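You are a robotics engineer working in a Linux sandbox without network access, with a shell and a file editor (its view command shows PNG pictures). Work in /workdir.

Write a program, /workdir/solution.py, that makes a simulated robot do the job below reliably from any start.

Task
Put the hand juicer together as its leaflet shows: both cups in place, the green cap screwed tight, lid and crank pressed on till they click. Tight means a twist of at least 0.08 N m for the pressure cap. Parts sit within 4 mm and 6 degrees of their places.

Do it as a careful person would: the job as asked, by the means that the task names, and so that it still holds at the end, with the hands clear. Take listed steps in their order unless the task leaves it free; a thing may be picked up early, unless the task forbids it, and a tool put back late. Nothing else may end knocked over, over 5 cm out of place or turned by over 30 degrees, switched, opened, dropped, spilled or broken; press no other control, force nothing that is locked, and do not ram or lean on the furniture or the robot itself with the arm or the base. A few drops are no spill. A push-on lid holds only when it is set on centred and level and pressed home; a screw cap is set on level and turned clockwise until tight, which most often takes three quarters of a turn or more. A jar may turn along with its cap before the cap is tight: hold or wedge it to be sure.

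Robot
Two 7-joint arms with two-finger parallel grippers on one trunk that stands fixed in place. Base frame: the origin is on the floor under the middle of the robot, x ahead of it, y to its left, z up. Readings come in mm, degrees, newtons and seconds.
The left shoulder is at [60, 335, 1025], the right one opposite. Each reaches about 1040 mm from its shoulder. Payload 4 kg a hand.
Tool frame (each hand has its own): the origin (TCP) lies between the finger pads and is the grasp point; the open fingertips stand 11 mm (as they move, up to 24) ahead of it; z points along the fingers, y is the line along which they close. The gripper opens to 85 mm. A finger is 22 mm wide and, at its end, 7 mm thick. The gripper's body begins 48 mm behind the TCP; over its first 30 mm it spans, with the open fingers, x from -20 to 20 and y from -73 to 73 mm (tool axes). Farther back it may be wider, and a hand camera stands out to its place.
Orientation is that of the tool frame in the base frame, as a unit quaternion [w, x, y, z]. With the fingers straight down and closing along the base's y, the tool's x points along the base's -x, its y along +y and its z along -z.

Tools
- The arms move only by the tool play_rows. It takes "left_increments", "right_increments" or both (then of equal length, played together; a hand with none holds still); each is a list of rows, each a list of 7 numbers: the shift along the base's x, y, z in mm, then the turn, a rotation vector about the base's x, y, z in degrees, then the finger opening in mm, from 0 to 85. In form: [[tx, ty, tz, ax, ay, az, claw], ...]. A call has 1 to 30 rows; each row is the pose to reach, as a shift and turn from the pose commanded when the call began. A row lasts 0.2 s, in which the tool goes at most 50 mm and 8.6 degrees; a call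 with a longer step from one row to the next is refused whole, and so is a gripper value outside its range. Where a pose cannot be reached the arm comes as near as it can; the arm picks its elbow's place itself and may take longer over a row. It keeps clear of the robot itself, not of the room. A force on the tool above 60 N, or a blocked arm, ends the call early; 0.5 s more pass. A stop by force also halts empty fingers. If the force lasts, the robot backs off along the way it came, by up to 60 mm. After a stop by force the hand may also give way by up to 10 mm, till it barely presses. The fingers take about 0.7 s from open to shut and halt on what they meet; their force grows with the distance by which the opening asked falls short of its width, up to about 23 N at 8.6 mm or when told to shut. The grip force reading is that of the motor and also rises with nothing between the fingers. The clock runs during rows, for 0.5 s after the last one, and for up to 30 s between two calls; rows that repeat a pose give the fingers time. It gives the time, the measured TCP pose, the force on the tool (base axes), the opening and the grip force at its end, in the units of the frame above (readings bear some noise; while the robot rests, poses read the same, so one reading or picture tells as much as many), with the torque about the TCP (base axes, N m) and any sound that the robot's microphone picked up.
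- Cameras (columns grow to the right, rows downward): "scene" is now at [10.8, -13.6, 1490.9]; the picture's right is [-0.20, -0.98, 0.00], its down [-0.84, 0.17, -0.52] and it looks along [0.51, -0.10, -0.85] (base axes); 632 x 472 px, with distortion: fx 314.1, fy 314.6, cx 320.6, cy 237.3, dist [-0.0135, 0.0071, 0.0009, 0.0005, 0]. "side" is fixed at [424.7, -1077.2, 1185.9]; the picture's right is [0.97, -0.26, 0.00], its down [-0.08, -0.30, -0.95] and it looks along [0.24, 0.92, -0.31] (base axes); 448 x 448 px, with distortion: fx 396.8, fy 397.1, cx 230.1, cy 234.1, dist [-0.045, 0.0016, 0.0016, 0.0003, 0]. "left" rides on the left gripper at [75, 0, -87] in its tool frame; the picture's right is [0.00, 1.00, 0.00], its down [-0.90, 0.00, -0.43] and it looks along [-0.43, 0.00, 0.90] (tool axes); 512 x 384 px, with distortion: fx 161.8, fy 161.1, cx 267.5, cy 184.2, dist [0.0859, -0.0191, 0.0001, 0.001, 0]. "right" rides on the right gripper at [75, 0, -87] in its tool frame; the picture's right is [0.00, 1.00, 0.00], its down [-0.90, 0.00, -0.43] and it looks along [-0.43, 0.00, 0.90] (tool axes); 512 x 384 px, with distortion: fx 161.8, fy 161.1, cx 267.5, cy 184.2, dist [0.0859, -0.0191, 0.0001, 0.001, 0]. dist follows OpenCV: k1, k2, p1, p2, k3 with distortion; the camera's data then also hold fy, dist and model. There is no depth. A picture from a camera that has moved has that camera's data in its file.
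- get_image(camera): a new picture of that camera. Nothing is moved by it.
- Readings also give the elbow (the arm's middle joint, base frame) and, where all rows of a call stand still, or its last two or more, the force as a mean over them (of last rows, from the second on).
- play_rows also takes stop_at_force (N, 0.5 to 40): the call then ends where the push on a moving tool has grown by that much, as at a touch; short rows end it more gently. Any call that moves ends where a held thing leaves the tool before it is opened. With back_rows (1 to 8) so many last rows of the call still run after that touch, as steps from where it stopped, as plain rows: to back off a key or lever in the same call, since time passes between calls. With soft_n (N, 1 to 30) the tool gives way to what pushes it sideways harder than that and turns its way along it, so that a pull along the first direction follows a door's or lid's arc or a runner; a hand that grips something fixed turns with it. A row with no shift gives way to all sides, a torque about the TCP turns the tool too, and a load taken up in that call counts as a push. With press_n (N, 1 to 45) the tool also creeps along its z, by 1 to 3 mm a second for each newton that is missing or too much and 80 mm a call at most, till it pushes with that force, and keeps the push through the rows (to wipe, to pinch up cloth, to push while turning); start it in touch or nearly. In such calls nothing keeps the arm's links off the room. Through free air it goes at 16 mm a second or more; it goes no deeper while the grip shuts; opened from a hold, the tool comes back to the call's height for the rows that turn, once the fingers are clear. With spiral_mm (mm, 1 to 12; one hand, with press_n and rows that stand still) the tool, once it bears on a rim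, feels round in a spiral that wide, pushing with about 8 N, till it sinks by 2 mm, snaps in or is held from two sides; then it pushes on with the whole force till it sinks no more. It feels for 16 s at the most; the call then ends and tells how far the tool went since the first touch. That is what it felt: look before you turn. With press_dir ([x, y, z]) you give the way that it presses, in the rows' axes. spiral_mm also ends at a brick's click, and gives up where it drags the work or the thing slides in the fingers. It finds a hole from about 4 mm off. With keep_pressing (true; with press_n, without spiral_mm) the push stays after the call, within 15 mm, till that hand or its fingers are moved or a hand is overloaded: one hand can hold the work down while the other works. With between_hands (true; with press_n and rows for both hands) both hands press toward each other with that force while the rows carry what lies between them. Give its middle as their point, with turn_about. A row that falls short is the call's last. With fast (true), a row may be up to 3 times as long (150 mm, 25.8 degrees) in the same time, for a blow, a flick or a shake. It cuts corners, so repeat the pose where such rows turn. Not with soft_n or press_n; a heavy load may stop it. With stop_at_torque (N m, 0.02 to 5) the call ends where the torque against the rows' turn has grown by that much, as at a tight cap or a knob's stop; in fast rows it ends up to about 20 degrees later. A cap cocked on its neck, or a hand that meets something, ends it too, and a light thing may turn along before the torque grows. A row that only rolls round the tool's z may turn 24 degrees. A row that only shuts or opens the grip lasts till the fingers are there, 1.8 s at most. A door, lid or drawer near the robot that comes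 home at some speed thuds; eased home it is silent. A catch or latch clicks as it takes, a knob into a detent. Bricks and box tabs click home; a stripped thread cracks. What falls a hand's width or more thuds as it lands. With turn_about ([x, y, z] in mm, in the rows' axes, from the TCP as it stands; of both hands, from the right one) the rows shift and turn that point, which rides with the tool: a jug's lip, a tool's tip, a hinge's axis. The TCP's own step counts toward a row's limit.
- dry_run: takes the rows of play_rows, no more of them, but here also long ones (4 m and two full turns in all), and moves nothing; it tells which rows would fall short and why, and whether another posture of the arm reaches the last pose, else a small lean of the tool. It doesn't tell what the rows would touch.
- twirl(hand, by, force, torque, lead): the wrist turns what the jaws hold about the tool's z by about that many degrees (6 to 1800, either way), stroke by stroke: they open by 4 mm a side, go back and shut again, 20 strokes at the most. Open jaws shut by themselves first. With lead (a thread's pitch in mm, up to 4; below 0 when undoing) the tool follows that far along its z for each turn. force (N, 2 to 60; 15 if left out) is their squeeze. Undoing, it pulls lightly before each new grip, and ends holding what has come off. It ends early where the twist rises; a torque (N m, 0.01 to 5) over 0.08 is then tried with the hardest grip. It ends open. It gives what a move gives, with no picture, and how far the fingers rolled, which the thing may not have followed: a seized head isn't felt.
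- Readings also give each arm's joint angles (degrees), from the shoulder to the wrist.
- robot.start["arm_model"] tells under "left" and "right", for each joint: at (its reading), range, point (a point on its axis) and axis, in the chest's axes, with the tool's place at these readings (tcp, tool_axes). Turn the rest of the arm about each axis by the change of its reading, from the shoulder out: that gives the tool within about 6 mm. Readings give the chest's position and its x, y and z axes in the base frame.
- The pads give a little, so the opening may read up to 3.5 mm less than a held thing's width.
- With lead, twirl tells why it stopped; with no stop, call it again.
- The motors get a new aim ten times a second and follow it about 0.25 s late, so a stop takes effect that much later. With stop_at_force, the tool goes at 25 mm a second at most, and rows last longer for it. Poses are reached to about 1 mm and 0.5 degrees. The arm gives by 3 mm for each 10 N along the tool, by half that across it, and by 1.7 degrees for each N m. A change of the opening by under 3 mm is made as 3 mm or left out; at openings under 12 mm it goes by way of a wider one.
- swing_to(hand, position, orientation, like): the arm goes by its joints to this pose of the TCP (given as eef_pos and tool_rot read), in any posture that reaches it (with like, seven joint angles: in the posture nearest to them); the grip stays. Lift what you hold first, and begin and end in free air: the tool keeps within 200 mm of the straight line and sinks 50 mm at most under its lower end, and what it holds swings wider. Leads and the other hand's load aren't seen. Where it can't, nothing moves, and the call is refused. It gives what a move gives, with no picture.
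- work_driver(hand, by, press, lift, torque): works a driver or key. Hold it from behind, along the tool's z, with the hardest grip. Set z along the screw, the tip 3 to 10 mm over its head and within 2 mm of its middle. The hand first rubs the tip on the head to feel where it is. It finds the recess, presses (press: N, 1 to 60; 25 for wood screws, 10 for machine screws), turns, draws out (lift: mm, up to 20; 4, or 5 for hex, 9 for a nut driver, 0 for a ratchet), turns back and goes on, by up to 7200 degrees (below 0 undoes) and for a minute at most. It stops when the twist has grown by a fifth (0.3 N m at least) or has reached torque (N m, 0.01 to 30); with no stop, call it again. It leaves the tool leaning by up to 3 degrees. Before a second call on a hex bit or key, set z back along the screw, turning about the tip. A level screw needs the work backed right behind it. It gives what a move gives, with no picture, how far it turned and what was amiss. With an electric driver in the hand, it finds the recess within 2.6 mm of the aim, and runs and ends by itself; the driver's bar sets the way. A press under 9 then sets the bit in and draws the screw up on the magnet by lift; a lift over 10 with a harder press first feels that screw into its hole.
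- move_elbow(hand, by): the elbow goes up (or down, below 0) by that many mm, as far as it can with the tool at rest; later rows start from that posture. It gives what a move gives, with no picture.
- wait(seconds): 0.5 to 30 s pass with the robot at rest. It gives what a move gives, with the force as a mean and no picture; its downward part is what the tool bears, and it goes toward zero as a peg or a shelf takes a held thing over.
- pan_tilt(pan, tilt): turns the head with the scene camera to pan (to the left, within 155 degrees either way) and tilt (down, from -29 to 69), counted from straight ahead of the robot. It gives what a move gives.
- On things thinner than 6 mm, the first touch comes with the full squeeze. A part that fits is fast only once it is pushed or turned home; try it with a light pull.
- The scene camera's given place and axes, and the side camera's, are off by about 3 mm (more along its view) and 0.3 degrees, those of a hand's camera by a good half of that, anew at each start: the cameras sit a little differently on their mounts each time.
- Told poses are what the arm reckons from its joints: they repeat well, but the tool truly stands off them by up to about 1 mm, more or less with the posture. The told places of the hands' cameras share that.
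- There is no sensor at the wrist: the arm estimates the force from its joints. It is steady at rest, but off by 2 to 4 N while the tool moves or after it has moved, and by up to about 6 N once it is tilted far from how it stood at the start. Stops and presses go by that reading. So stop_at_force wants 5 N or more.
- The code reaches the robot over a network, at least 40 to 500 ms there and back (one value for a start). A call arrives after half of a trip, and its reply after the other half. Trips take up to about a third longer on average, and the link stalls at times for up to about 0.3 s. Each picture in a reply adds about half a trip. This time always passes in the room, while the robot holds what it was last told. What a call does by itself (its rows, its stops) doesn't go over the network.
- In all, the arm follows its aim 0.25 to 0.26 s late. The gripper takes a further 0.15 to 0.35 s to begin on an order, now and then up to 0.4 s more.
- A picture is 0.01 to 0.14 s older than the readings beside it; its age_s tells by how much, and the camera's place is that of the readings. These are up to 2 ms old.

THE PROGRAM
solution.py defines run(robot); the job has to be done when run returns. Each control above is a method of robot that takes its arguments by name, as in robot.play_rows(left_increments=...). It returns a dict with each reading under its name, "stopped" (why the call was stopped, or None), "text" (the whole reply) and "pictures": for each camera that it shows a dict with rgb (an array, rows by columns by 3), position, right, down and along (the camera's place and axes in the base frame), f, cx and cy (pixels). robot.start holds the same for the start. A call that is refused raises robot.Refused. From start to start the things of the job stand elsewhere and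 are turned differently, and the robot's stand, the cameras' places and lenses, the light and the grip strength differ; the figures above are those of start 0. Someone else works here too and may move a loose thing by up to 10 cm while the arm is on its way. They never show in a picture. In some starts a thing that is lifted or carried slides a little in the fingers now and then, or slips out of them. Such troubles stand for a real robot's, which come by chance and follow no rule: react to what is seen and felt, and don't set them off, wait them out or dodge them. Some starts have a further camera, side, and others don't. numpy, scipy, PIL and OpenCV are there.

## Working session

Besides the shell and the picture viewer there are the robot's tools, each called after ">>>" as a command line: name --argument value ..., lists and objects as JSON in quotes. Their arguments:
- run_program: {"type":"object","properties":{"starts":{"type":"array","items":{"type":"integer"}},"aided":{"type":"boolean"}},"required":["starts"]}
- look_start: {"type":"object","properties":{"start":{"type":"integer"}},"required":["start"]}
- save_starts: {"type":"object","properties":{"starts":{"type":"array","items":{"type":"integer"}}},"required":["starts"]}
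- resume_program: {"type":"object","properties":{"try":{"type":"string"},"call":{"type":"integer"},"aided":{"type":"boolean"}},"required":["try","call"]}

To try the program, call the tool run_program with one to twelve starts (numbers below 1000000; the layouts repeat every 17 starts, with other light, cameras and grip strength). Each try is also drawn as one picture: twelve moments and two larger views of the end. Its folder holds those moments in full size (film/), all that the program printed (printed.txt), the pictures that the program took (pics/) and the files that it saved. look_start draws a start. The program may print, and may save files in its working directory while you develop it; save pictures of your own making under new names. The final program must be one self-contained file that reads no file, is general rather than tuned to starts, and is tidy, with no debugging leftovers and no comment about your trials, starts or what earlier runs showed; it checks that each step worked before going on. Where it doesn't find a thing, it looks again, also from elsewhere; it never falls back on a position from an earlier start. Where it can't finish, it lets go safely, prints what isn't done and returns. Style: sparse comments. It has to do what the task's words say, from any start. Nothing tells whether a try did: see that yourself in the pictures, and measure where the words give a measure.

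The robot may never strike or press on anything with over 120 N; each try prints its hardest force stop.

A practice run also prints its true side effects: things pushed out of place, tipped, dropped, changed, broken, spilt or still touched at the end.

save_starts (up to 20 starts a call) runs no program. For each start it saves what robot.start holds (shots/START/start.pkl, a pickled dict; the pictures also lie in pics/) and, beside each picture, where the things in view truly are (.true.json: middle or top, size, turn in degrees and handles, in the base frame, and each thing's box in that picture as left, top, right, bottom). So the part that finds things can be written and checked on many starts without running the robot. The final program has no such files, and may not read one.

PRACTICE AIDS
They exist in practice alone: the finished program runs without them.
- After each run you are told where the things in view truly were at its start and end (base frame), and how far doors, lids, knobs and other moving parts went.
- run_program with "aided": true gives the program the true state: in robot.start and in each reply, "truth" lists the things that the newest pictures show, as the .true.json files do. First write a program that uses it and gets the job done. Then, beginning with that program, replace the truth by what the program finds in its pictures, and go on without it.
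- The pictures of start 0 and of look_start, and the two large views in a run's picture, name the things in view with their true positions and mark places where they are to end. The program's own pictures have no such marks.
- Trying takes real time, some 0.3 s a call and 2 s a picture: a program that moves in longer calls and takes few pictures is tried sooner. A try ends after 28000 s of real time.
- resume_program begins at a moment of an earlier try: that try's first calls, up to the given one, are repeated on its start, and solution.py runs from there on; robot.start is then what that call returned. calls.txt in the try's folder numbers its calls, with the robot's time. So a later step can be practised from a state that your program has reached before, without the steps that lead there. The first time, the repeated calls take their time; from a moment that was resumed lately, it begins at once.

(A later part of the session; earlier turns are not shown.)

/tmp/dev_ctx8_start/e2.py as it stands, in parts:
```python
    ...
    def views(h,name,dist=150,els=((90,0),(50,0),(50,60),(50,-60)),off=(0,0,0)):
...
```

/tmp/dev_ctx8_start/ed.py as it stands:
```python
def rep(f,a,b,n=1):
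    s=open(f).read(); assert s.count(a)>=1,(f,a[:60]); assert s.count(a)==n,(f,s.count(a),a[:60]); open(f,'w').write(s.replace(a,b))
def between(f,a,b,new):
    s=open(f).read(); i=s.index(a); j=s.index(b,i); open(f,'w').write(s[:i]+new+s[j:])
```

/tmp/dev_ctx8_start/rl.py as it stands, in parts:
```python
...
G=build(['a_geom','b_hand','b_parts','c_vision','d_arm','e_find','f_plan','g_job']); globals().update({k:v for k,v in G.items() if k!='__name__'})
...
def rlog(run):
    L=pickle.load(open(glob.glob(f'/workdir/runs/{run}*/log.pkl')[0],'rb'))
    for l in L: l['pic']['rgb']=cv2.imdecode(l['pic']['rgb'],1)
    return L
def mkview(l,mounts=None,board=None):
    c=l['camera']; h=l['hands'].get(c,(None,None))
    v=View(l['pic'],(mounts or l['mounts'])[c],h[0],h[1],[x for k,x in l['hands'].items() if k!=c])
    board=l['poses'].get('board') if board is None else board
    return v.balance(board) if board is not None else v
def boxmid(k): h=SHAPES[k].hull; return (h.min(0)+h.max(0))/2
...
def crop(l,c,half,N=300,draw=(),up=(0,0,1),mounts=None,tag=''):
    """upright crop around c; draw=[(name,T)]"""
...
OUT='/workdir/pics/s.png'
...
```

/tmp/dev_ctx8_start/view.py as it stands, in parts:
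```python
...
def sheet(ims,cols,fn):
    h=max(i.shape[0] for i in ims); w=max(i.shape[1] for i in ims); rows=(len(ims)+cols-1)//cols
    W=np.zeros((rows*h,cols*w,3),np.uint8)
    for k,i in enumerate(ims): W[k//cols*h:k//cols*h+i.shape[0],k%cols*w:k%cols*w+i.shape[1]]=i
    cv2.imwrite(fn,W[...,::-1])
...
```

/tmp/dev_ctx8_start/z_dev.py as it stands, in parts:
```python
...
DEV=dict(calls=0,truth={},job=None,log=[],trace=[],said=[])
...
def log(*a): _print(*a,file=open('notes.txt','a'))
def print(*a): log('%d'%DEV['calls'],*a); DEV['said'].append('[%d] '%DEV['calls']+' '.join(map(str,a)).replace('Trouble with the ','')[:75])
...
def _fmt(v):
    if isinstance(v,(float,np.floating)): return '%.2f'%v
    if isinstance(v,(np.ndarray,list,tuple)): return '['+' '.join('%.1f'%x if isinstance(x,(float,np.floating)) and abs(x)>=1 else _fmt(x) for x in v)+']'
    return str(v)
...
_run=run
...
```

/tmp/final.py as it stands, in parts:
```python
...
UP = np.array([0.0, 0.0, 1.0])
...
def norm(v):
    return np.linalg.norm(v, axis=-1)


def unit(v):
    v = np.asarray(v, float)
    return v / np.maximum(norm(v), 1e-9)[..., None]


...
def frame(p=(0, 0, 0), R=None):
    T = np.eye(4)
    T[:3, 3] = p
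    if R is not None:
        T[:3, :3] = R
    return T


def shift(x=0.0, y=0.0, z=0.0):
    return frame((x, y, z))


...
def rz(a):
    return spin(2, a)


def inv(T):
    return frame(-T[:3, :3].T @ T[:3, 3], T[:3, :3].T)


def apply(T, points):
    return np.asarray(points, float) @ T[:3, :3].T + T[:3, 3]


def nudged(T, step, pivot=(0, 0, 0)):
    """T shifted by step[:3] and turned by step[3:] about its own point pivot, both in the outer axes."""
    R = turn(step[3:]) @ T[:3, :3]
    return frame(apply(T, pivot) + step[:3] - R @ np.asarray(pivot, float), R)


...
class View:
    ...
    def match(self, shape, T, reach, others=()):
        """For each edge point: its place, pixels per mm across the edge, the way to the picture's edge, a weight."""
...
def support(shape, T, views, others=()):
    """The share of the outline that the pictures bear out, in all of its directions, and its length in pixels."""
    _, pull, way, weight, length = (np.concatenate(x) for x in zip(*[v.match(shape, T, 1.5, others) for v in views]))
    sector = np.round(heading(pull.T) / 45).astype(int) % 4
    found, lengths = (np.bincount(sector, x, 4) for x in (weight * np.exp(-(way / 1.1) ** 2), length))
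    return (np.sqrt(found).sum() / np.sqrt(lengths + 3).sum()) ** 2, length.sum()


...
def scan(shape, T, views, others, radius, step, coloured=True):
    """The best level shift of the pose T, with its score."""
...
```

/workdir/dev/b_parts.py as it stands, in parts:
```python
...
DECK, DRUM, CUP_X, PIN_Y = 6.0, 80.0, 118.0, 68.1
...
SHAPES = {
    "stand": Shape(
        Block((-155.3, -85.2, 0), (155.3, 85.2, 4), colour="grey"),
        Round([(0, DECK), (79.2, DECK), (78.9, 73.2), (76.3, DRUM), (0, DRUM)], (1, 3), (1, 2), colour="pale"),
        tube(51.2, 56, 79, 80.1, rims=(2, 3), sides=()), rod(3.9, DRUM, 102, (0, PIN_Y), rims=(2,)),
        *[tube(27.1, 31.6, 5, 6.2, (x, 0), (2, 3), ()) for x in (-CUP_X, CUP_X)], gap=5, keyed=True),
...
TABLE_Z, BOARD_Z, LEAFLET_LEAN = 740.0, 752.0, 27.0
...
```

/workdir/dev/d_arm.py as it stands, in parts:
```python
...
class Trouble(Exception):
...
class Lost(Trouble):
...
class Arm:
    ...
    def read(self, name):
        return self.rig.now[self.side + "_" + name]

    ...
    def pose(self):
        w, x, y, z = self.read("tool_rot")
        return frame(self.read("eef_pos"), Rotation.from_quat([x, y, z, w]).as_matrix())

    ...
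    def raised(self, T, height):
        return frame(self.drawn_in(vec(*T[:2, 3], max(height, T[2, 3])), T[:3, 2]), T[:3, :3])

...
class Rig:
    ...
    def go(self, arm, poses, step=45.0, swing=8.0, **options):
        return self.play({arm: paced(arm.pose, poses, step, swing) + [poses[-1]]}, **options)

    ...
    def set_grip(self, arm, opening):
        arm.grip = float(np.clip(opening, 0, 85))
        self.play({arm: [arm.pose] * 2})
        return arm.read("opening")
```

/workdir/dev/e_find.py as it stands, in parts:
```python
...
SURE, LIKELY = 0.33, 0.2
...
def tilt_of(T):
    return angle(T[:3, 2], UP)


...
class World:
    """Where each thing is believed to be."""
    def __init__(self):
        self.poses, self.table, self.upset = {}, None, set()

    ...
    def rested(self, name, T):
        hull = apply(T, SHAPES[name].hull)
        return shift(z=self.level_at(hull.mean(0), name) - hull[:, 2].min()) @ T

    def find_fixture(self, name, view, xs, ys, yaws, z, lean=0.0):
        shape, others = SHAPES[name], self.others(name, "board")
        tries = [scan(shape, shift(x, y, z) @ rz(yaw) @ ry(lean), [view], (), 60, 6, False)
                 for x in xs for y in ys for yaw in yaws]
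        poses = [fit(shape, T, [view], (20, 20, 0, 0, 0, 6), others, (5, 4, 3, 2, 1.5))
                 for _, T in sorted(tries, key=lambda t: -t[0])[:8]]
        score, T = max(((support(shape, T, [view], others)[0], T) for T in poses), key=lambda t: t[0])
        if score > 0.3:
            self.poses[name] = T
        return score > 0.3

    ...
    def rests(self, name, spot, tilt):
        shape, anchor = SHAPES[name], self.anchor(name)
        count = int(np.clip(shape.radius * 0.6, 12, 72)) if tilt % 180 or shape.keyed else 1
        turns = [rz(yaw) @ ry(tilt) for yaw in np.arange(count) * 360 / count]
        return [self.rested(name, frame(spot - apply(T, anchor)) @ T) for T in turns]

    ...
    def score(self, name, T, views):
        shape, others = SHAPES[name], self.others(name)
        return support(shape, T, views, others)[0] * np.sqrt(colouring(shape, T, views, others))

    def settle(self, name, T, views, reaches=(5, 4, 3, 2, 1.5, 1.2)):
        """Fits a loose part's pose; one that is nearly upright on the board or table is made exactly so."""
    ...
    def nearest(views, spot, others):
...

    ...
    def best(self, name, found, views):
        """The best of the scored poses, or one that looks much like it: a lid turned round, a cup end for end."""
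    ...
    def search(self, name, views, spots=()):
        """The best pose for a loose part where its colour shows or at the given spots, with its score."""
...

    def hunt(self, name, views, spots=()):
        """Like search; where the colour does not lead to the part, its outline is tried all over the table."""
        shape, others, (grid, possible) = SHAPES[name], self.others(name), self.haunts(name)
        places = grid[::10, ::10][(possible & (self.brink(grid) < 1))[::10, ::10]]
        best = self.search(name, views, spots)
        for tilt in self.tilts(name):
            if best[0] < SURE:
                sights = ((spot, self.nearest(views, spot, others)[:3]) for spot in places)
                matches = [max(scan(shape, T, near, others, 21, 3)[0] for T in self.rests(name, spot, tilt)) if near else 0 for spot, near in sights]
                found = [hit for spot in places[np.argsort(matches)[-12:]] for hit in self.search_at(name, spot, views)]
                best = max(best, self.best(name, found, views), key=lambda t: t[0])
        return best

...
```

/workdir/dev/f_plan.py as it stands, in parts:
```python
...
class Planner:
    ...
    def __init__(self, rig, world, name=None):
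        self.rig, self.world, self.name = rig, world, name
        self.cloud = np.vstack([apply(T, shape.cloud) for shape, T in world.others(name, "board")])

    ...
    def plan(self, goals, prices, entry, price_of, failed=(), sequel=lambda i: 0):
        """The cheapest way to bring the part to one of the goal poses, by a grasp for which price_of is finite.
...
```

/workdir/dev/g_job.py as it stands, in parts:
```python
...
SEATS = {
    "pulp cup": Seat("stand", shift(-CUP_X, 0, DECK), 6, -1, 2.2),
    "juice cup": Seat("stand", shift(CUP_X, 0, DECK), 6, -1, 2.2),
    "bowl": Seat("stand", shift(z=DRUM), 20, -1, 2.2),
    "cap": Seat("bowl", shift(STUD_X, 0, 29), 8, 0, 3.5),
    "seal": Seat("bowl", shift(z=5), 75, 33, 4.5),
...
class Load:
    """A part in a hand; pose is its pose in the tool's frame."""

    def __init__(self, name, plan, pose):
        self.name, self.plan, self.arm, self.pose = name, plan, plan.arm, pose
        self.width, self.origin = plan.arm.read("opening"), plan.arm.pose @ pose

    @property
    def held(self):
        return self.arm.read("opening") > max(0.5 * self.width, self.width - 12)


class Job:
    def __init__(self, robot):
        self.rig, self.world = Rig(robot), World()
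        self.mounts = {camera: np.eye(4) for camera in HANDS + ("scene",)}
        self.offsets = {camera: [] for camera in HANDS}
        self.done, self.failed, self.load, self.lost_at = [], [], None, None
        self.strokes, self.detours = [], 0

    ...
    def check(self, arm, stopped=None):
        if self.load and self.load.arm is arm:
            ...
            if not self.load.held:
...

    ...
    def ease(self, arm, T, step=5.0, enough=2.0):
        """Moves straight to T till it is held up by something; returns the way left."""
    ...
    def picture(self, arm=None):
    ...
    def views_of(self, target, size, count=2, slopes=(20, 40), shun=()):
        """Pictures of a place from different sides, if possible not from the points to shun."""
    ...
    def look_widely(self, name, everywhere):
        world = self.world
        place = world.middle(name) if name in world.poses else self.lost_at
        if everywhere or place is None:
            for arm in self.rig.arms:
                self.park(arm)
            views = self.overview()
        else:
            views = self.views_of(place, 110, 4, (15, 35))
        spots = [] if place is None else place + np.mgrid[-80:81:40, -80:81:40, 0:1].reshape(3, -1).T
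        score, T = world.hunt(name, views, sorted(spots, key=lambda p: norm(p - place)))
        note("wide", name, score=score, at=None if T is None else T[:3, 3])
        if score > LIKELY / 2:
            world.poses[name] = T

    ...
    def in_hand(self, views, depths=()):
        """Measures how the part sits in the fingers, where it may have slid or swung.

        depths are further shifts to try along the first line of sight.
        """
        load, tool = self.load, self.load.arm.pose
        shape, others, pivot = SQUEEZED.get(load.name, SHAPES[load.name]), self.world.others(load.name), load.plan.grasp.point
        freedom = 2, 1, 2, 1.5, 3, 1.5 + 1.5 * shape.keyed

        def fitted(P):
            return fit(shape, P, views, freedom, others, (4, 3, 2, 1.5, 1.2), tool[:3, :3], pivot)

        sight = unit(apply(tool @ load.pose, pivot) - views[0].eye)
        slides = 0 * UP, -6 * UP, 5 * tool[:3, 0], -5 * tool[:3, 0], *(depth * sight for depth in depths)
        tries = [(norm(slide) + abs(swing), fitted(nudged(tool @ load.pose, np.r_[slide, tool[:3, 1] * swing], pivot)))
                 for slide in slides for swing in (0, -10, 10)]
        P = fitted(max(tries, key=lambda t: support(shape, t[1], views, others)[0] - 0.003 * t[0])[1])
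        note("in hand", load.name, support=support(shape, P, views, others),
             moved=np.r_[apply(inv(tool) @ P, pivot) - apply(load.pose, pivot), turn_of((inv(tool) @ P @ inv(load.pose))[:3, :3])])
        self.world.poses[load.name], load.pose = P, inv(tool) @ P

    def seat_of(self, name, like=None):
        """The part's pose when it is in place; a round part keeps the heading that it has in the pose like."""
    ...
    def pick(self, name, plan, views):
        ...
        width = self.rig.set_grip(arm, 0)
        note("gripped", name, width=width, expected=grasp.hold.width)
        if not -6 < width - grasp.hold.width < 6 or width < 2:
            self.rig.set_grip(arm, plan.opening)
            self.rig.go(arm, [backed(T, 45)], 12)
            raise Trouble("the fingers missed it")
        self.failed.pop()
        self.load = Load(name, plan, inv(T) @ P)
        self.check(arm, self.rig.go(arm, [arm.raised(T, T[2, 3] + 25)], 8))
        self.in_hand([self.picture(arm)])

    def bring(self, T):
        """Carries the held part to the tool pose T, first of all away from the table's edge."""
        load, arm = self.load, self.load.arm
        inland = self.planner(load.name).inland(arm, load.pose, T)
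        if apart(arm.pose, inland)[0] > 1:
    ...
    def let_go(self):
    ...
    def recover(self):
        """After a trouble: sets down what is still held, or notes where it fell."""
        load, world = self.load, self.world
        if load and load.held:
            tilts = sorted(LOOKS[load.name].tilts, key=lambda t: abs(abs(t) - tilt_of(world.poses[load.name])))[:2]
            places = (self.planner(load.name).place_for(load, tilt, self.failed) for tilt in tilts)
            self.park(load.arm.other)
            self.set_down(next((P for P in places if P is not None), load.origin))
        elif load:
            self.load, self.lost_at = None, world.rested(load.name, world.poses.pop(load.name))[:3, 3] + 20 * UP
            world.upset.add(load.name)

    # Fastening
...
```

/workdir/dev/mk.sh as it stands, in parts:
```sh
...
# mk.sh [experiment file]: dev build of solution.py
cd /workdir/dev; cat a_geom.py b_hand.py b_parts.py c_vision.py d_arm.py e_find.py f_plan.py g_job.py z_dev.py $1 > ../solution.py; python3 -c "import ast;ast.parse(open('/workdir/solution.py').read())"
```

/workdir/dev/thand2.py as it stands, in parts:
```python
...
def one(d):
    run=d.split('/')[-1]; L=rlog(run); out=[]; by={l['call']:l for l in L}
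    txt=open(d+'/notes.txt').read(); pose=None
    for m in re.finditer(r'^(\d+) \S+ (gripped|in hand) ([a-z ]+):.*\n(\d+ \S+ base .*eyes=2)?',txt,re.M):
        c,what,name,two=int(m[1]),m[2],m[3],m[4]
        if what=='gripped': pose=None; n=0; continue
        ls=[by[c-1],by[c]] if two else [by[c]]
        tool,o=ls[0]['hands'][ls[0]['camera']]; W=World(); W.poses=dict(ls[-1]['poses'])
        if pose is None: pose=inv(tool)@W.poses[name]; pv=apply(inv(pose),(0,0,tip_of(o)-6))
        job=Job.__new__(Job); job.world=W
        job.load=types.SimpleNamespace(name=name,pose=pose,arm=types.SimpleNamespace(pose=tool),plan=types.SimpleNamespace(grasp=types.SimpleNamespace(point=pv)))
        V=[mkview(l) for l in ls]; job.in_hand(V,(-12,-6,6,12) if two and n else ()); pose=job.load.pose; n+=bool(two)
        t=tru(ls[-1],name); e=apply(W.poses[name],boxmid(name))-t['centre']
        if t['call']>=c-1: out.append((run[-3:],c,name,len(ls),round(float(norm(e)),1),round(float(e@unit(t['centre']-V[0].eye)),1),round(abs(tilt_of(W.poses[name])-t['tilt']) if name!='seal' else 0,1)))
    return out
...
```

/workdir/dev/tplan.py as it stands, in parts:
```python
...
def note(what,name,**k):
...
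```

```bash
cd /workdir/dev; cat > t.py <<'E'
import glob,re,pickle,numpy as np,os
for d in sorted(glob.glob('/workdir/runs/0[234][0-9]_start*')):
    if '034_' in d or not os.path.exists(d+'/trace.pkl') or not os.path.exists(d+'/notes.txt'): continue
    N=open(d+'/notes.txt').read().split('\n')
    sl=[(int(m[1]),m[2],i) for i,l in enumerate(N) for m in [re.match(r'(\d+) Trouble with the (.*?): it slipped',l)] if m]
    if not sl: continue
    T=pickle.load(open(d+'/trace.pkl','rb'))
    for c,n,i in sl:
        g=max(k for k in range(i) if 'gripped' in N[k]); gc=int(N[g].split()[0])
        t=[x for x in T if gc<=x[0]<=c]
        side=min(t[-1][5],key=lambda s:t[-1][5][s][1])
        ih=[re.search(r'err\[.*?\] tilt \S+',l) for l in N[g:i] if 'in hand' in l]
        print(os.path.basename(d)[:3],os.path.basename(d)[9:],c,n,' '.join('%.1fs:z%.0f:o%.1f'%(x[1]-t[0][1],x[5][side][0][2,3]-t[0][5][side][0][2,3],x[5][side][1]) for x in t[:7]),[m and m[0] for m in ih])
print()
for d in sorted(glob.glob('/workdir/runs/0[34][0-9]_start*')):
    if '034_' in d or not os.path.exists(d+'/notes.txt'): continue
    for l in open(d+'/notes.txt'):
        m=re.search(r'in hand (.*?):.*err\[(.*?)\] tilt',l)
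        if m and 'old' not in l and abs(float(m[2].split()[2]))>6: print(os.path.basename(d),l.strip()[:150])
E
python3 t.py
```

```text
025 77 388 crank 0.0s:z0:o27.0 1.7s:z26:o0.0 []
025 77 410 crank 0.0s:z0:o27.0 1.5s:z21:o27.0 3.7s:z196:o0.0 ['err[1.9 -0.8 -1.1] tilt 4:1']
025 80 324 lid 0.0s:z0:o33.3 1.7s:z26:o0.0 []
029 89 297 strainer 0.0s:z0:o5.7 1.6s:z26:o5.2 3.0s:z26:o5.2 4.9s:z197:o0.0 ['err[1.3 -0.7 0.0] tilt 1:1']
029 89 399 lid 0.0s:z0:o33.2 1.7s:z25:o33.2 4.8s:z275:o0.0 ['err[-0.2 -1.0 -1.0] tilt 0:0']
029 89 422 lid 0.0s:z0:o33.2 1.6s:z24:o33.2 5.1s:z274:o0.0 ['err[-0.7 -0.6 -0.3] tilt 1:1']
029 89 505 crank 0.0s:z0:o22.1 1.6s:z24:o22.1 4.4s:z24:o22.1 10.7s:z86:o0.0 ['err[1.2 -0.7 0.7] tilt 92:88']
031 105 164 bowl 0.0s:z0:o9.6 1.6s:z25:o9.6 4.6s:z25:o9.6 6.6s:z126:o0.0 ['err[0.8 0.8 -0.0] tilt 1:0']
031 117 425 lid 0.0s:z0:o33.1 1.7s:z24:o33.1 5.6s:z274:o0.0 ['err[0.1 1.1 -1.2] tilt 0:0']
033 120 75 juice cup 0.0s:z0:o56.8 1.7s:z24:o56.8 5.4s:z99:o0.0 ['err[1.4 0.7 0.7] tilt 0:0']
033 122 198 cap 0.0s:z0:o29.4 1.7s:z25:o29.4 4.4s:z25:o29.4 6.3s:z150:o0.0 ['err[0.1 -0.8 -1.3] tilt 91:90']
037 155 369 lid 0.0s:z0:o33.3 1.6s:z24:o33.3 4.3s:z232:o0.0 ['err[1.4 0.3 -0.3] tilt 0:0']
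037 155 423 lid 0.0s:z0:o33.3 1.8s:z25:o22.4 5.1s:z26:o0.0 []
037 155 558 crank 0.0s:z0:o22.7 1.7s:z24:o22.7 4.2s:z24:o22.7 5.9s:z24:o22.7 7.7s:z89:o0.0 8.8s:z89:o0.0 11.7s:z249:o0.0 ['err[0.9 0.5 -0.8] tilt 86:85']
037 161 352 auger 0.0s:z0:o13.9 1.7s:z24:o13.9 4.2s:z196:o0.0 ['err[0.5 1.0 -0.9] tilt 1:0']
037 162 305 strainer 0.0s:z0:o5.2 1.8s:z26:o5.2 4.9s:z202:o0.0 ['err[0.4 0.2 -0.4] tilt 1:1']
037 162 491 crank 0.0s:z0:o26.6 1.8s:z24:o26.6 4.6s:z202:o0.0 ['err[-3.3 0.3 0.2] tilt 0:1']
038 170 439 lid 0.0s:z0:o33.2 1.6s:z26:o33.2 3.9s:z175:o0.0 ['err[-1.5 -0.9 -1.0] tilt 0:0']
038 178 79 juice cup 0.0s:z0:o57.2 1.6s:z26:o39.5 []
038 183 108 bowl 0.0s:z0:o10.0 1.9s:z24:o10.0 4.7s:z24:o10.0 7.1s:z125:o0.0 ['err[0.1 1.2 0.4] tilt 0:1']
038 183 139 bowl 0.0s:z0:o10.0 1.9s:z24:o10.0 5.1s:z124:o0.0 ['err[0.5 1.4 0.1] tilt 0:0']
038 183 497 crank 0.0s:z0:o22.7 1.9s:z25:o0.0 []
041 204 131 bowl 0.0s:z0:o9.9 1.6s:z25:o9.9 4.2s:z125:o0.0 ['err[-0.2 -0.1 -0.1] tilt 0:0']
041 204 488 lid 0.0s:z0:o33.3 1.6s:z24:o33.3 5.4s:z274:o0.0 ['err[-0.5 0.2 -0.9] tilt 0:0']
041 207 509 pusher 0.0s:z0:o33.5 1.8s:z24:o33.5 5.0s:z24:o33.5 8.7s:z248:o30.8 9.8s:z219:o0.0 ['err[-1.1 -0.6 1.2] tilt 0:1']
041 207 627 crank 0.0s:z0:o22.7 1.8s:z25:o22.7 6.1s:z51:o0.0 ['err[1.9 -0.5 -1.0] tilt 86:86']
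043 217 78 juice cup 0.0s:z0:o56.0 1.6s:z25:o56.0 3.4s:z25:o56.0 6.0s:z24:o56.0 9.4s:z175:o19.6 ['err[-0.6 0.2 -0.4] tilt 0:0']
043 217 402 lid 0.0s:z0:o33.2 1.7s:z24:o0.0 []
045 251 111 bowl 0.0s:z0:o9.6 1.5s:z26:o9.6 3.9s:z26:o9.6 5.6s:z126:o0.0 ['err[-1.0 0.3 0.4] tilt 0:0']
045 254 479 crank 0.0s:z0:o26.6 1.6s:z24:o26.6 5.3s:z274:o0.0 ['err[0.9 -3.4 -1.2] tilt 0:0']
045 254 509 crank 0.0s:z0:o21.8 1.6s:z25:o21.8 3.6s:z75:o0.0 ['err[-0.6 -1.1 -0.6] tilt 84:86']
045 255 304 strainer 0.0s:z0:o4.6 1.3s:z26:o0.0 []
045 255 332 strainer 0.0s:z0:o3.4 1.7s:z25:o0.0 []
045 255 457 lid 0.0s:z0:o33.1 1.6s:z26:o33.1 4.3s:z250:o0.0 ['err[0.2 0.4 0.5] tilt 0:0']
045 255 487 lid 0.0s:z0:o33.1 1.6s:z25:o33.1 5.5s:z275:o0.0 ['err[0.3 -0.1 0.3] tilt 0:0']
045 256 395 auger 0.0s:z0:o14.1 1.6s:z25:o14.1 3.8s:z25:o0.0 ['err[0.5 -0.5 24.2] tilt 0:0']
045 256 426 auger 0.0s:z0:o13.6 1.7s:z24:o0.0 []
045 257 294 strainer 0.0s:z0:o5.1 1.6s:z25:o5.1 3.6s:z201:o0.0 ['err[-0.3 -0.2 -0.1] tilt 0:0']
045 258 81 juice cup 0.0s:z0:o56.7 1.5s:z23:o56.7 6.4s:z74:o45.3 9.7s:z74:o0.0 15.1s:z45:o0.0 ['err[-0.4 1.1 1.0] tilt 87:88']
045 258 461 auger 0.0s:z0:o13.9 1.8s:z27:o13.3 7.9s:z200:o12.1 9.2s:z176:o0.0 ['err[-1.5 0.9 26.7] tilt 0:1']

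031_start112 342 552s in hand auger: support=[0.46 375.5] moved=[-0.99 -0.61 2.1 0.09 -0.21 0.00] err[-1.0 -1.7 -6.6] tilt 0:1
033_start122 71 132s in hand juice cup: support=[0.34 409.1] moved=[-2.5 -0.90 5.0 -0.03 -0.15 0.09] err[0.2 -0.6 -6.4] tilt 88:88
033_start122 501 821s in hand auger: support=[0.32 403.5] moved=[-2.1 0.64 2.1 0.22 1.2 -0.01] err[-2.7 -1.2 -8.1] tilt 1:1
033_start124 250 455s in hand seal: support=[0.37 305.3] moved=[-1.8 -0.25 2.6 -0.51 -1.8 -0.03] err[-2.8 2.9 -6.2] tilt 2:2
033_start131 43 94s in hand cap: support=[0.64 74.5] moved=[1.3 -0.15 -1.8 -0.06 -0.84 -0.03] err[-0.8 0.9 6.9] tilt 1:12
037_start154 315 518s in hand strainer: support=[0.46 355.1] moved=[3.1 -0.12 -0.83 0.01 5.6 -0.22] err[0.1 0.1 -6.5] tilt 69:64
037_start154 403 646s in hand auger: support=[0.49 342.2] moved=[0.96 0.73 -0.02 1.5 -0.67 0.23] err[-0.9 -0.5 -6.9] tilt 0:1
037_start155 267 459s in hand seal: support=[0.39 295.4] moved=[0.06 0.21 0.63 -0.68 -1.7 -0.04] err[-3.1 4.7 -8.0] tilt 0:4
037_start155 274 468s in hand seal: support=[0.41 299.3] moved=[-0.36 -0.10 -0.32 -0.12 -0.38 -0.01] err[-2.1 4.1 -8.9] tilt 0:6
037_start161 48 101s in hand pulp cup: support=[0.60 463.0] moved=[0.70 -0.39 -6.6 -0.38 0.30 0.00] err[-0.3 0.6 -6.3] tilt 0:0
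037_start166 372 594s in hand auger: support=[0.50 314.3] moved=[1.7 1.2 -0.61 0.87 -1.6 0.21] err[-0.8 1.3 -7.8] tilt 0:1
037_start169 115 235s in hand bowl: support=[0.59 1755.6] moved=[-0.37 0.16 8.7 -0.08 0.85 -0.11] err[-0.6 0.2 9.4] tilt 0:1 yaw -0.4
037_start169 326 642s in hand auger: support=[0.52 170.7] moved=[2.4 -0.16 8.9 0.48 1.3 -0.00] err[-0.1 0.7 20.0] tilt 1:1
037_start169 334 653s in hand auger: support=[0.38 429.7] moved=[-1.7 0.23 10.4 0.05 -0.04 -0.00] err[-2.1 -2.3 10.8] tilt 0:1
040_start569 48 102s in hand pulp cup: support=[0.28 477.4] moved=[-1.4 0.42 -3.1 -0.37 1.8 0.01] err[-0.5 -0.0 -7.9] tilt 0:1
041_start202 83 153s in hand juice cup: support=[0.33 651.6] moved=[1.6 -0.63 -2.9 -0.08 -1.7 -0.01] err[0.3 -0.7 -6.2] tilt 0:1
041_start204 326 545s in hand seal: support=[0.38 311.3] moved=[0.12 -0.19 0.11 -0.05 -0.11 -0.00] err[-0.4 3.5 -6.5] tilt 0:3
041_start211 277 446s in hand seal: support=[0.47 319.6] moved=[3.6 0.10 -2.6 -0.15 -13.6 -0.03] err[-4.0 1.3 -6.4] tilt 0:1
043_start217 149 229s in hand bowl: support=[0.57 1651.6] moved=[-0.61 -0.09 5.9 0.40 0.74 -0.85] err[0.0 0.5 6.7] tilt 0:1 yaw -1.0
043_start233 376 612s in hand strainer: support=[0.24 1198.4] moved=[-4.9 1.8 1.7 -0.30 4.3 0.08] err[9.6 -4.7 7.9] tilt 0:8
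044_start239 507 980s in hand crank: support=[0.55 338.4] moved=[-2.9 -0.07 -0.87 -0.14 12.7 1.2] err[3.0 -3.1 7.5] tilt 0:12 yaw 1.6
044_start242 293 576s in hand seal: support=[0.37 298.7] moved=[-3.6 -0.10 0.62 0.72 -5.7 0.07] err[2.4 2.2 -10.1] tilt 0:3
044_start242 301 588s in hand seal: support=[0.44 294.5] moved=[0.04 0.46 -0.42 0.11 0.51 0.02] err[4.0 4.0 -11.1] tilt 0:9
044_start242 309 601s in hand seal: support=[0.45 296.7] moved=[0.18 0.01 0.07 -0.16 -0.28 -0.02] err[4.1 4.0 -10.0] tilt 0:8
044_start242 317 613s in hand seal: support=[0.45 293.9] moved=[-0.09 -0.12 -0.10 0.06 0.19 0.01] err[3.5 4.3 -10.8] tilt 0:8
044_start242 325 626s in hand seal: support=[0.44 295.4] moved=[-0.61 0.15 -0.37 -0.06 -0.18 -0.01] err[3.5 4.0 -11.1] tilt 0:8
044_start242 333 639s in hand seal: support=[0.43 295.2] moved=[0.20 -0.05 0.05 0.06 -0.02 0.01] err[3.9 4.3 -10.6] tilt 0:8
044_start242 339 648s in hand seal: support=[0.46 289.2] moved=[0.38 -0.11 0.01 0.14 0.13 0.02] err[3.8 4.4 -10.4] tilt 0:9
044_start242 347 660s in hand seal: support=[0.43 292.9] moved=[-0.33 0.05 0.17 -0.37 -0.15 -0.05] err[3.5 4.2 -10.5] tilt 0:8
044_start242 355 673s in hand seal: support=[0.45 292.4] moved=[0.02 -0.09 0.07 -0.00 -0.27 -0.00] err[4.2 4.8 -10.2] tilt 0:8
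044_start247 284 479s in hand seal: support=[0.45 248.7] moved=[-1.6 0.16 -0.08 -0.04 -2.8 -0.00] err[2.7 1.9 -6.4] tilt 0:2
044_start247 290 487s in hand seal: support=[0.48 244.9] moved=[-0.28 0.01 0.39 -0.00 -0.39 -0.00] err[3.3 2.2 -6.5] tilt 0:5
045_start250 524 832s in hand crank: support=[0.60 352.4] moved=[-3.6 0.13 0.83 0.45 13.4 -1.8] err[2.7 2.6 9.4] tilt 0:13 yaw -2.4
045_start255 49 99s in hand pulp cup: support=[0.35 482.2] moved=[1.2 -0.04 -3.9 -2.4 -2.8 -0.04] err[-0.2 -0.1 -6.1] tilt 0:0
045_start256 394 658s in hand auger: support=[0.37 132.8] moved=[5.5 -1.1 0.30 1.1 -0.11 0.16] err[0.5 -0.5 24.2] tilt 0:0
045_start258 458 819s in hand auger: support=[0.41 193.5] moved=[5.6 -0.61 0.16 -0.03 8.9 0.00] err[-1.5 0.9 26.7] tilt 0:1
045_start259 79 152s in hand juice cup: support=[0.32 500.9] moved=[-2.3 -0.44 -4.2 -0.59 0.33 -0.00] err[-0.2 0.4 -8.2] tilt 0:1
045_start259 113 207s in hand bowl: support=[0.56 1985.3] moved=[0.08 0.14 8.3 0.22 0.65 -1.7] err[-0.6 -0.3 9.2] tilt 0:1 yaw -1.2
```

```bash
cd /workdir/dev; cp g_job.py g_job_045.bak; cp e_find.py e_find_045.bak; cp f_plan.py f_plan_045.bak; cat > t.py <<'E'
from ed import *
rep('g_job.py',"""        sight = unit(apply(tool @ load.pose, pivot) - views[0].eye)
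        slides = 0 * UP, -6 * UP, 5 * tool[:3, 0], -5 * tool[:3, 0], *(depth * sight for depth in depths)
        tries = [(norm(slide) + abs(swing), fitted(nudged(tool @ load.pose, np.r_[slide, tool[:3, 1] * swing], pivot)))
                 for slide in slides for swing in (0, -10, 10)]
        P = fitted(max(tries, key=lambda t: support(shape, t[1], views, others)[0] - 0.003 * t[0])[1])
""","""        sight = unit(apply(tool @ load.pose, pivot) - views[0].eye)
        slides = 0 * UP, -6 * UP, 5 * tool[:3, 0], -5 * tool[:3, 0], *(depth * sight for depth in depths)
        guesses = [(norm(slide) + abs(swing) * 3 / len(views) ** 1.5, nudged(tool @ load.pose, np.r_[slide, tool[:3, 1] * swing], pivot))
                   for slide in slides for swing in (0, -10, 10)]
        guesses += [(min(drop, 12), shift(z=-drop) @ tool @ load.gripped) for drop in (0, 12, 18, 24)]
        tries = [(doubt, fitted(P)) for doubt, P in guesses]
        P = fitted(max(tries, key=lambda t: support(shape, t[1], views, others)[0] - 0.003 * t[0])[1])
""")
rep('g_job.py','''    """A part in a hand; pose is its pose in the tool's frame."""

    def __init__(self, name, plan, pose):
        self.name, self.plan, self.arm, self.pose = name, plan, plan.arm, pose
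''','''    """A part in a hand; pose is its pose in the tool's frame, and gripped is what that was at first."""

    def __init__(self, name, plan, pose):
        self.name, self.plan, self.arm, self.pose, self.gripped = name, plan, plan.arm, pose, pose
''')
rep('thand2.py',"if pose is None: pose=inv(tool)@W.poses[name];","if pose is None: first=pose=inv(tool)@W.poses[name];")
rep('thand2.py',"name=name,pose=pose,","name=name,pose=pose,gripped=first,")
rep('thand2.py',"else 0,1)))","else 0,1).__float__()))")
E
python3 t.py; time python3 thand2.py 044 045 041 037_start169
```

```text
[('202', 83, 'juice cup', 2, 3.5, 2.4, 0.8), ('208', 289, 'strainer', 1, 5.5, -4.5, 5.4), ('234', 332, 'auger', 1, 5.1, 5.0, 0.9), ('235', 650, 'crank', 1, 5.1, 5.0, 3.9), ('241', 99, 'juice cup', 1, 8.4, 8.1, 1.3), ('241', 104, 'juice cup', 1, 5.2, 5.0, 0.2), ('241', 378, 'strainer', 1, 6.0, 5.4, 0.2), ('241', 382, 'strainer', 1, 5.5, 5.1, 0.4), ('255', 49, 'pulp cup', 2, 3.3, 2.6, 3.6), ('255', 361, 'strainer', 1, 9.0, 8.2, 0.7), ('255', 365, 'strainer', 1, 9.3, 8.3, 1.5), ('256', 336, 'strainer', 1, 1.6, -0.0, 5.4), ('258', 76, 'juice cup', 1, 9.1, 8.5, 0.8), ('258', 401, 'strainer', 1, 5.7, 5.4, 0.3), ('258', 405, 'strainer', 1, 6.1, 5.5, 1.1), ('259', 79, 'juice cup', 2, 4.2, 4.1, 0.0)]
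bowl 1 39 err 0.8 max 1.5 bias -0.1 tilt 0.3 | bowl 2 37 err 0.9 max 1.7 bias -0.4 tilt 0.4 | 
lid 1 39 err 1.1 max 2.4 bias 0.6 tilt 0.7 | lid 2 36 err 1.0 max 1.9 bias 0.6 tilt 0.3 | 
strainer 1 65 err 1.9 max 9.3 bias 0.4 tilt 0.7 | strainer 2 38 err 1.1 max 2.1 bias 0.5 tilt 0.4 | 
pulp cup 1 49 err 1.3 max 2.7 bias 0.8 tilt 0.3 | pulp cup 2 37 err 1.1 max 3.3 bias 0.2 tilt 0.6 | 
auger 1 40 err 2.0 max 5.1 bias 1.1 tilt 0.7 | auger 2 36 err 1.0 max 2.2 bias 0.5 tilt 0.5 | 
seal 1 37 err 1.1 max 2.6 bias -0.4 tilt 0.0 | seal 2 48 err 1.0 max 2.6 bias -0.1 tilt 0.0 | 
pusher 1 39 err 1.5 max 2.7 bias 0.8 tilt 0.6 | pusher 2 36 err 0.7 max 1.8 bias -0.1 tilt 0.8 | 
crank 1 125 err 1.5 max 5.1 bias 0.0 tilt 1.2 | crank 2 35 err 1.1 max 2.1 bias 0.1 tilt 0.5 | 
cap 1 59 err 1.5 max 4.9 bias 0.9 tilt 0.9 | cap 2 37 err 1.0 max 2.2 bias 0.1 tilt 0.9 | 
juice cup 1 52 err 1.5 max 9.1 bias 0.7 tilt 0.5 | juice cup 2 37 err 1.0 max 4.2 bias 0.4 tilt 0.4 | 
real	2m57.715s
user	5m46.369s
sys	0m2.232s
```

```bash
cd /workdir/dev; cat > t.py <<'E'
from ed import *
rep('g_job.py',"abs(swing) * 3 / len(views) ** 1.5,","abs(swing) * (1 if views[1:] else 3),")
rep('g_job.py',"""        self.check(arm, self.rig.go(arm, [arm.raised(T, T[2, 3] + 25)], 8))
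        self.in_hand([self.picture(arm)])
""","""        self.check(arm, self.rig.go(arm, [arm.raised(T, T[2, 3] + 25)], 8))
        self.in_hand([self.picture(arm)])
        if self.load.slid > 14:
            self.ease(arm, P @ inv(self.load.pose), 2, 4)
            self.let_go()
            raise Trouble("it slid in the fingers")
""")
rep('g_job.py',"""self.width - 12)

""","""self.width - 12)

    @property
    def slid(self):
        return norm(apply(self.pose, self.plan.grasp.point) - apply(self.gripped, self.plan.grasp.point))

""")
rep('g_job.py',"self.done, self.failed, self.load, self.lost_at = [], [], None, None","self.done, self.failed, self.load = [], [], None")
rep('g_job.py',"if name in world.poses else self.lost_at","if name in world.poses else world.lost.get(name)")
rep('g_job.py',"self.views_of(place, 110, 4, (15, 35))","self.views_of(place, 120, 4, (15, 35))")
rep('g_job.py',"""            self.load, self.lost_at = None, world.rested(load.name, world.poses.pop(load.name))[:3, 3] + 20 * UP
            world.upset.add(load.name)
""","""            self.load = None
            world.lose(load.name)
""")
rep('e_find.py',"self.poses, self.table, self.upset = {}, None, set()","self.poses, self.table, self.upset, self.lost = {}, None, set(), {}")
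rep('e_find.py',"""    def find_fixture(""",'''    def lose(self, name):
        self.lost[name] = apply(self.rested(name, self.poses.pop(name)), SHAPES[name].middle)
        self.upset.add(name)

    def shadows(self):
        """Points round the places where parts that fell onto the juicer may stick up, as long as they are not found."""
        dome = 125 * unit(np.mgrid[-4:5, -4:5, 1:5].reshape(3, -1).T)
        return [place + dome for name, place in self.lost.items() if name not in self.poses and place[2] > BOARD_Z + DRUM]

    def find_fixture(''')
rep('e_find.py',"""    def hunt(self""",'''    def lodged(self, name, views):
        """The best pose for a part that has caught on the juicer at some slant and height."""
        shape, others, spot = SHAPES[name], self.others(name), self.poses["stand"][:3, 3] + 150 * UP
        near = self.nearest(views, spot, ())[:4]
        poses = [shift(z=z) @ T for tilt in range(10, 90, 10) for T in self.rests(name, spot, tilt)[::1 + (tilt < 30)] for z in range(0, 80, 10)]
        tries = sorted((scan(shape, T, near, others, 44, 4) for T in poses if near), key=lambda t: -t[0])
        found = [self.settle(name, T, near) for _, T in tries[:20]]
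        return self.best(name, [(self.score(name, T, near), T) for T in found], views)

    def hunt(self''')
rep('f_plan.py','''for shape, T in world.others(name, "board")])''','''for shape, T in world.others(name, "board")] + world.shadows())''')
E
python3 t.py; cat > t.py <<'E'
from rl import *
import time
G['note']=lambda *a,**k:None
L=rlog('045_start258'); ls=[l for l in L if 466<=l['call']<=475]
c=pickle.load(open('/workdir/runs/045_start258/ck_auger.pkl','rb'))
W=World(); W.poses=dict(ls[-1]['poses']); W.poses.pop('auger',None); W.table=c['table']; W.upset={'auger'}
for sub in (ls,ls[2:]):
    V=[mkview(l) for l in sub]
    t=time.time(); s,T=W.lodged('auger',V); print(s,apply(T,boxmid('auger')),tilt_of(T),time.time()-t)
sheet([crop(l,(457,-27,946),110,400,[('auger',T)]) for l in ls[1:]],3,OUT)
E
python3 t.py
```

```text
0.15697836817927927 [454.92113172 -28.07076007 948.08225259] 51.46731501667572 55.69564414024353
0.319754422381301 [455.1418707  -27.9585338  947.69124652] 51.292098836585915 28.257763147354126
```

View /workdir/pics/s.png

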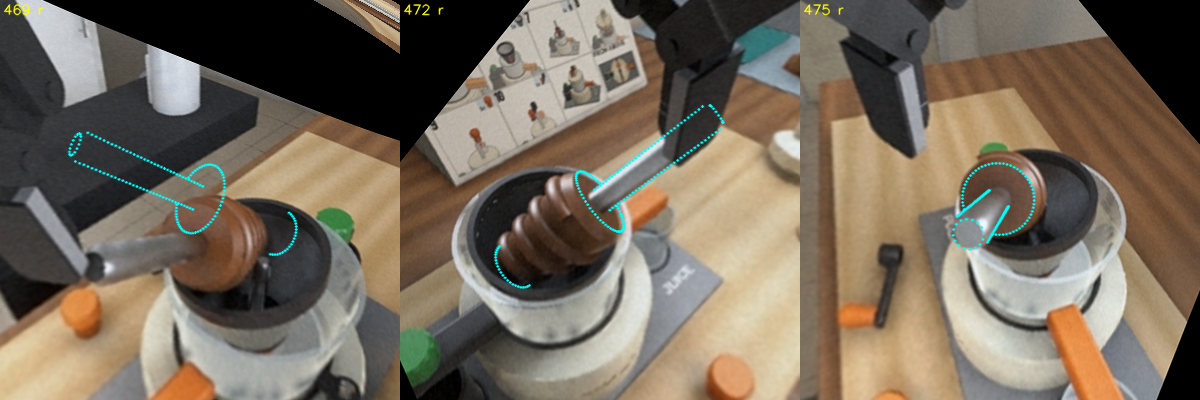

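```bash
cd /workdir/dev; cat x9.py; cat mk.sh; cat > t.py <<'E'
from ed import *
rep('e_find.py',"""        best = self.search(name, views, spots)
        for tilt""","""        best = self.search(name, views, spots)
        if best[0] < SURE and name in self.lost:
            best = max(best, self.lodged(name, views), key=lambda t: t[0])
        for tilt""")
rep('e_find.py',"""        return self.best(name, [(self.score(name, T, near), T) for T in found], views)
""","""        note("lodged", name, scores=[self.score(name, T, near) for T in found[:20]])
        return self.best(name, [(self.score(name, T, near), T) for T in found], views)
""")
E
python3 t.py
```

```text
def experiment(robot):
    rng=np.random.default_rng(int(np.asarray(robot.start['pictures']['scene']['rgb'],np.int64).sum())%100003)
    P=dict(auger=.8,pusher=.6,strainer=.5,seal=.5,crank=.35,bowl=.3,lid=.35,cap=.3); P['pulp cup']=P['juice cup']=.25
    todo={n for n,p in P.items() if rng.random()<p}; log('will drop',todo)
    travel=Job.travel
    def dropping(self,arm,T,opening=85.0):
        if self.load and self.load.arm is arm and self.load.name in todo:
            name=self.load.name; todo.discard(name)
            up,across,down=self.route(arm,T,opening); rows=paced(arm.pose,up+across)
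            way=np.cumsum([apart(a,b)[0] for a,b in zip([arm.pose]+rows,rows)])
            k=min(int(np.searchsorted(way,rng.uniform(40,220))),len(rows)-1,24)
            part=[rows[min(i,len(rows)-1)] for i in range(k+5)]
            R=self.rig.rows(arm,arm.pose,part)
            for r in R[max(k-1,0):]: r[6]=min(self.load.width+25,85)
            self.rig.call('play_rows',**{arm.side+'_increments':R})
            self.rig.go(arm,[shift(z=25)@arm.pose]); self.rig.set_grip(arm,0)
            log('DROPPED',name,'at',_fmt((part[min(k+2,len(part)-1)]@self.load.pose)[:3,3]))
            self.check(arm)
        return travel(self,arm,T,opening)
    Job.travel=dropping
    _run(robot)
#!/bin/bash
# mk.sh [experiment file]: dev build of solution.py
cd /workdir/dev; cat a_geom.py b_hand.py b_parts.py c_vision.py d_arm.py e_find.py f_plan.py g_job.py z_dev.py $1 > ../solution.py; python3 -c "import ast;ast.parse(open('/workdir/solution.py').read())"
```

```bash
cd /workdir/dev; cat > x13.py <<'E'

def experiment(robot):
    rng=np.random.default_rng(int(np.asarray(robot.start['pictures']['scene']['rgb'],np.int64).sum())%100003)
    todo=set(rng.choice(['auger','strainer','seal','lid','pusher','crank','bowl','cap'],4,False,np.array([3,3,1.5,2.5,1.5,1.5,1.5,1])/15.5)); log('will drop',todo)
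    insert=Job.insert
    def dropping(self):
        load,arm,name=self.load,self.load.arm,self.load.name
        if name in todo:
            todo.discard(name); off=apply(rz(rng.uniform(0,360)),(rng.uniform(3,40),0,0))
            self.bring(frame(off)@shift(z=SEATS[name].entry+16)@self.seat_of(name,load.plan.goal)@inv(load.pose))
            self.rig.set_grip(arm,load.width+22); self.rig.go(arm,[shift(z=30)@arm.pose]); self.rig.set_grip(arm,0)
            log('%d DROPPED'%DEV['calls'],name,_fmt(off))
            self.world.poses[name]=shift(z=-30)@arm.pose@load.pose
            raise Trouble('it slipped out of the fingers')
        return insert(self)
    Job.insert=dropping
    Lost.tries=12
    _run(robot)
E
./mk.sh x13.py; python3 tplan.py 0 3 | tail -5
```

```text
0: pul:l(0, 0) 0.0, in[150  30] 0.07, jui:r(0, 0) 0.0, in[90  0] 0.07, bow:l(0, 12) 2.1, cap:l(0, 16) 1.8, sea:r(0, 0) 0.0, in[ 90 120] 0.11, str:r(2, 68)>[ 724. -348.] 18.3, str:r(0, 0) 1.2, aug:r(0, 8) 0.8, in[150  90] 0.07, lid:r(0, 12) 1.4, press0, pus:r(0, 8) 1.9, in[180 -60] 0.05, cra:r(0, 45)>[ 681. -395.] 7.4, in[  90 -270] 0.16, cra:r(0, 8) 1.0, press8 | 526s sim, 24s cpu
3: pul:l(0, -12) 1.3, in[180   0] 0.06, jui:r(0, 110)>[ 573. -376.] 8.6, jui:r(0, -24) 8.6, bow:l(0, 0) 0.1, cap:l(0, 90)>[509. 228.] 7.7, cap:l(0, -24) 6.0, sea:r(0, 0) 0.0, str:r(1, 70)>[ 556. -315.] 9.5, str:r(0, 16) 7.8, aug:r(0, 0) 0.0, lid:r(0, 0) 0.0, press0, pus:r(0, 0) 0.9, in[ 120 -180] 0.08, cra:r(1, 70)>[ 607. -284.] 10.5, in[ 30 -30] 0.28, cra:r(0, 0) 0.2, press0 | 575s sim, 35s cpu
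```

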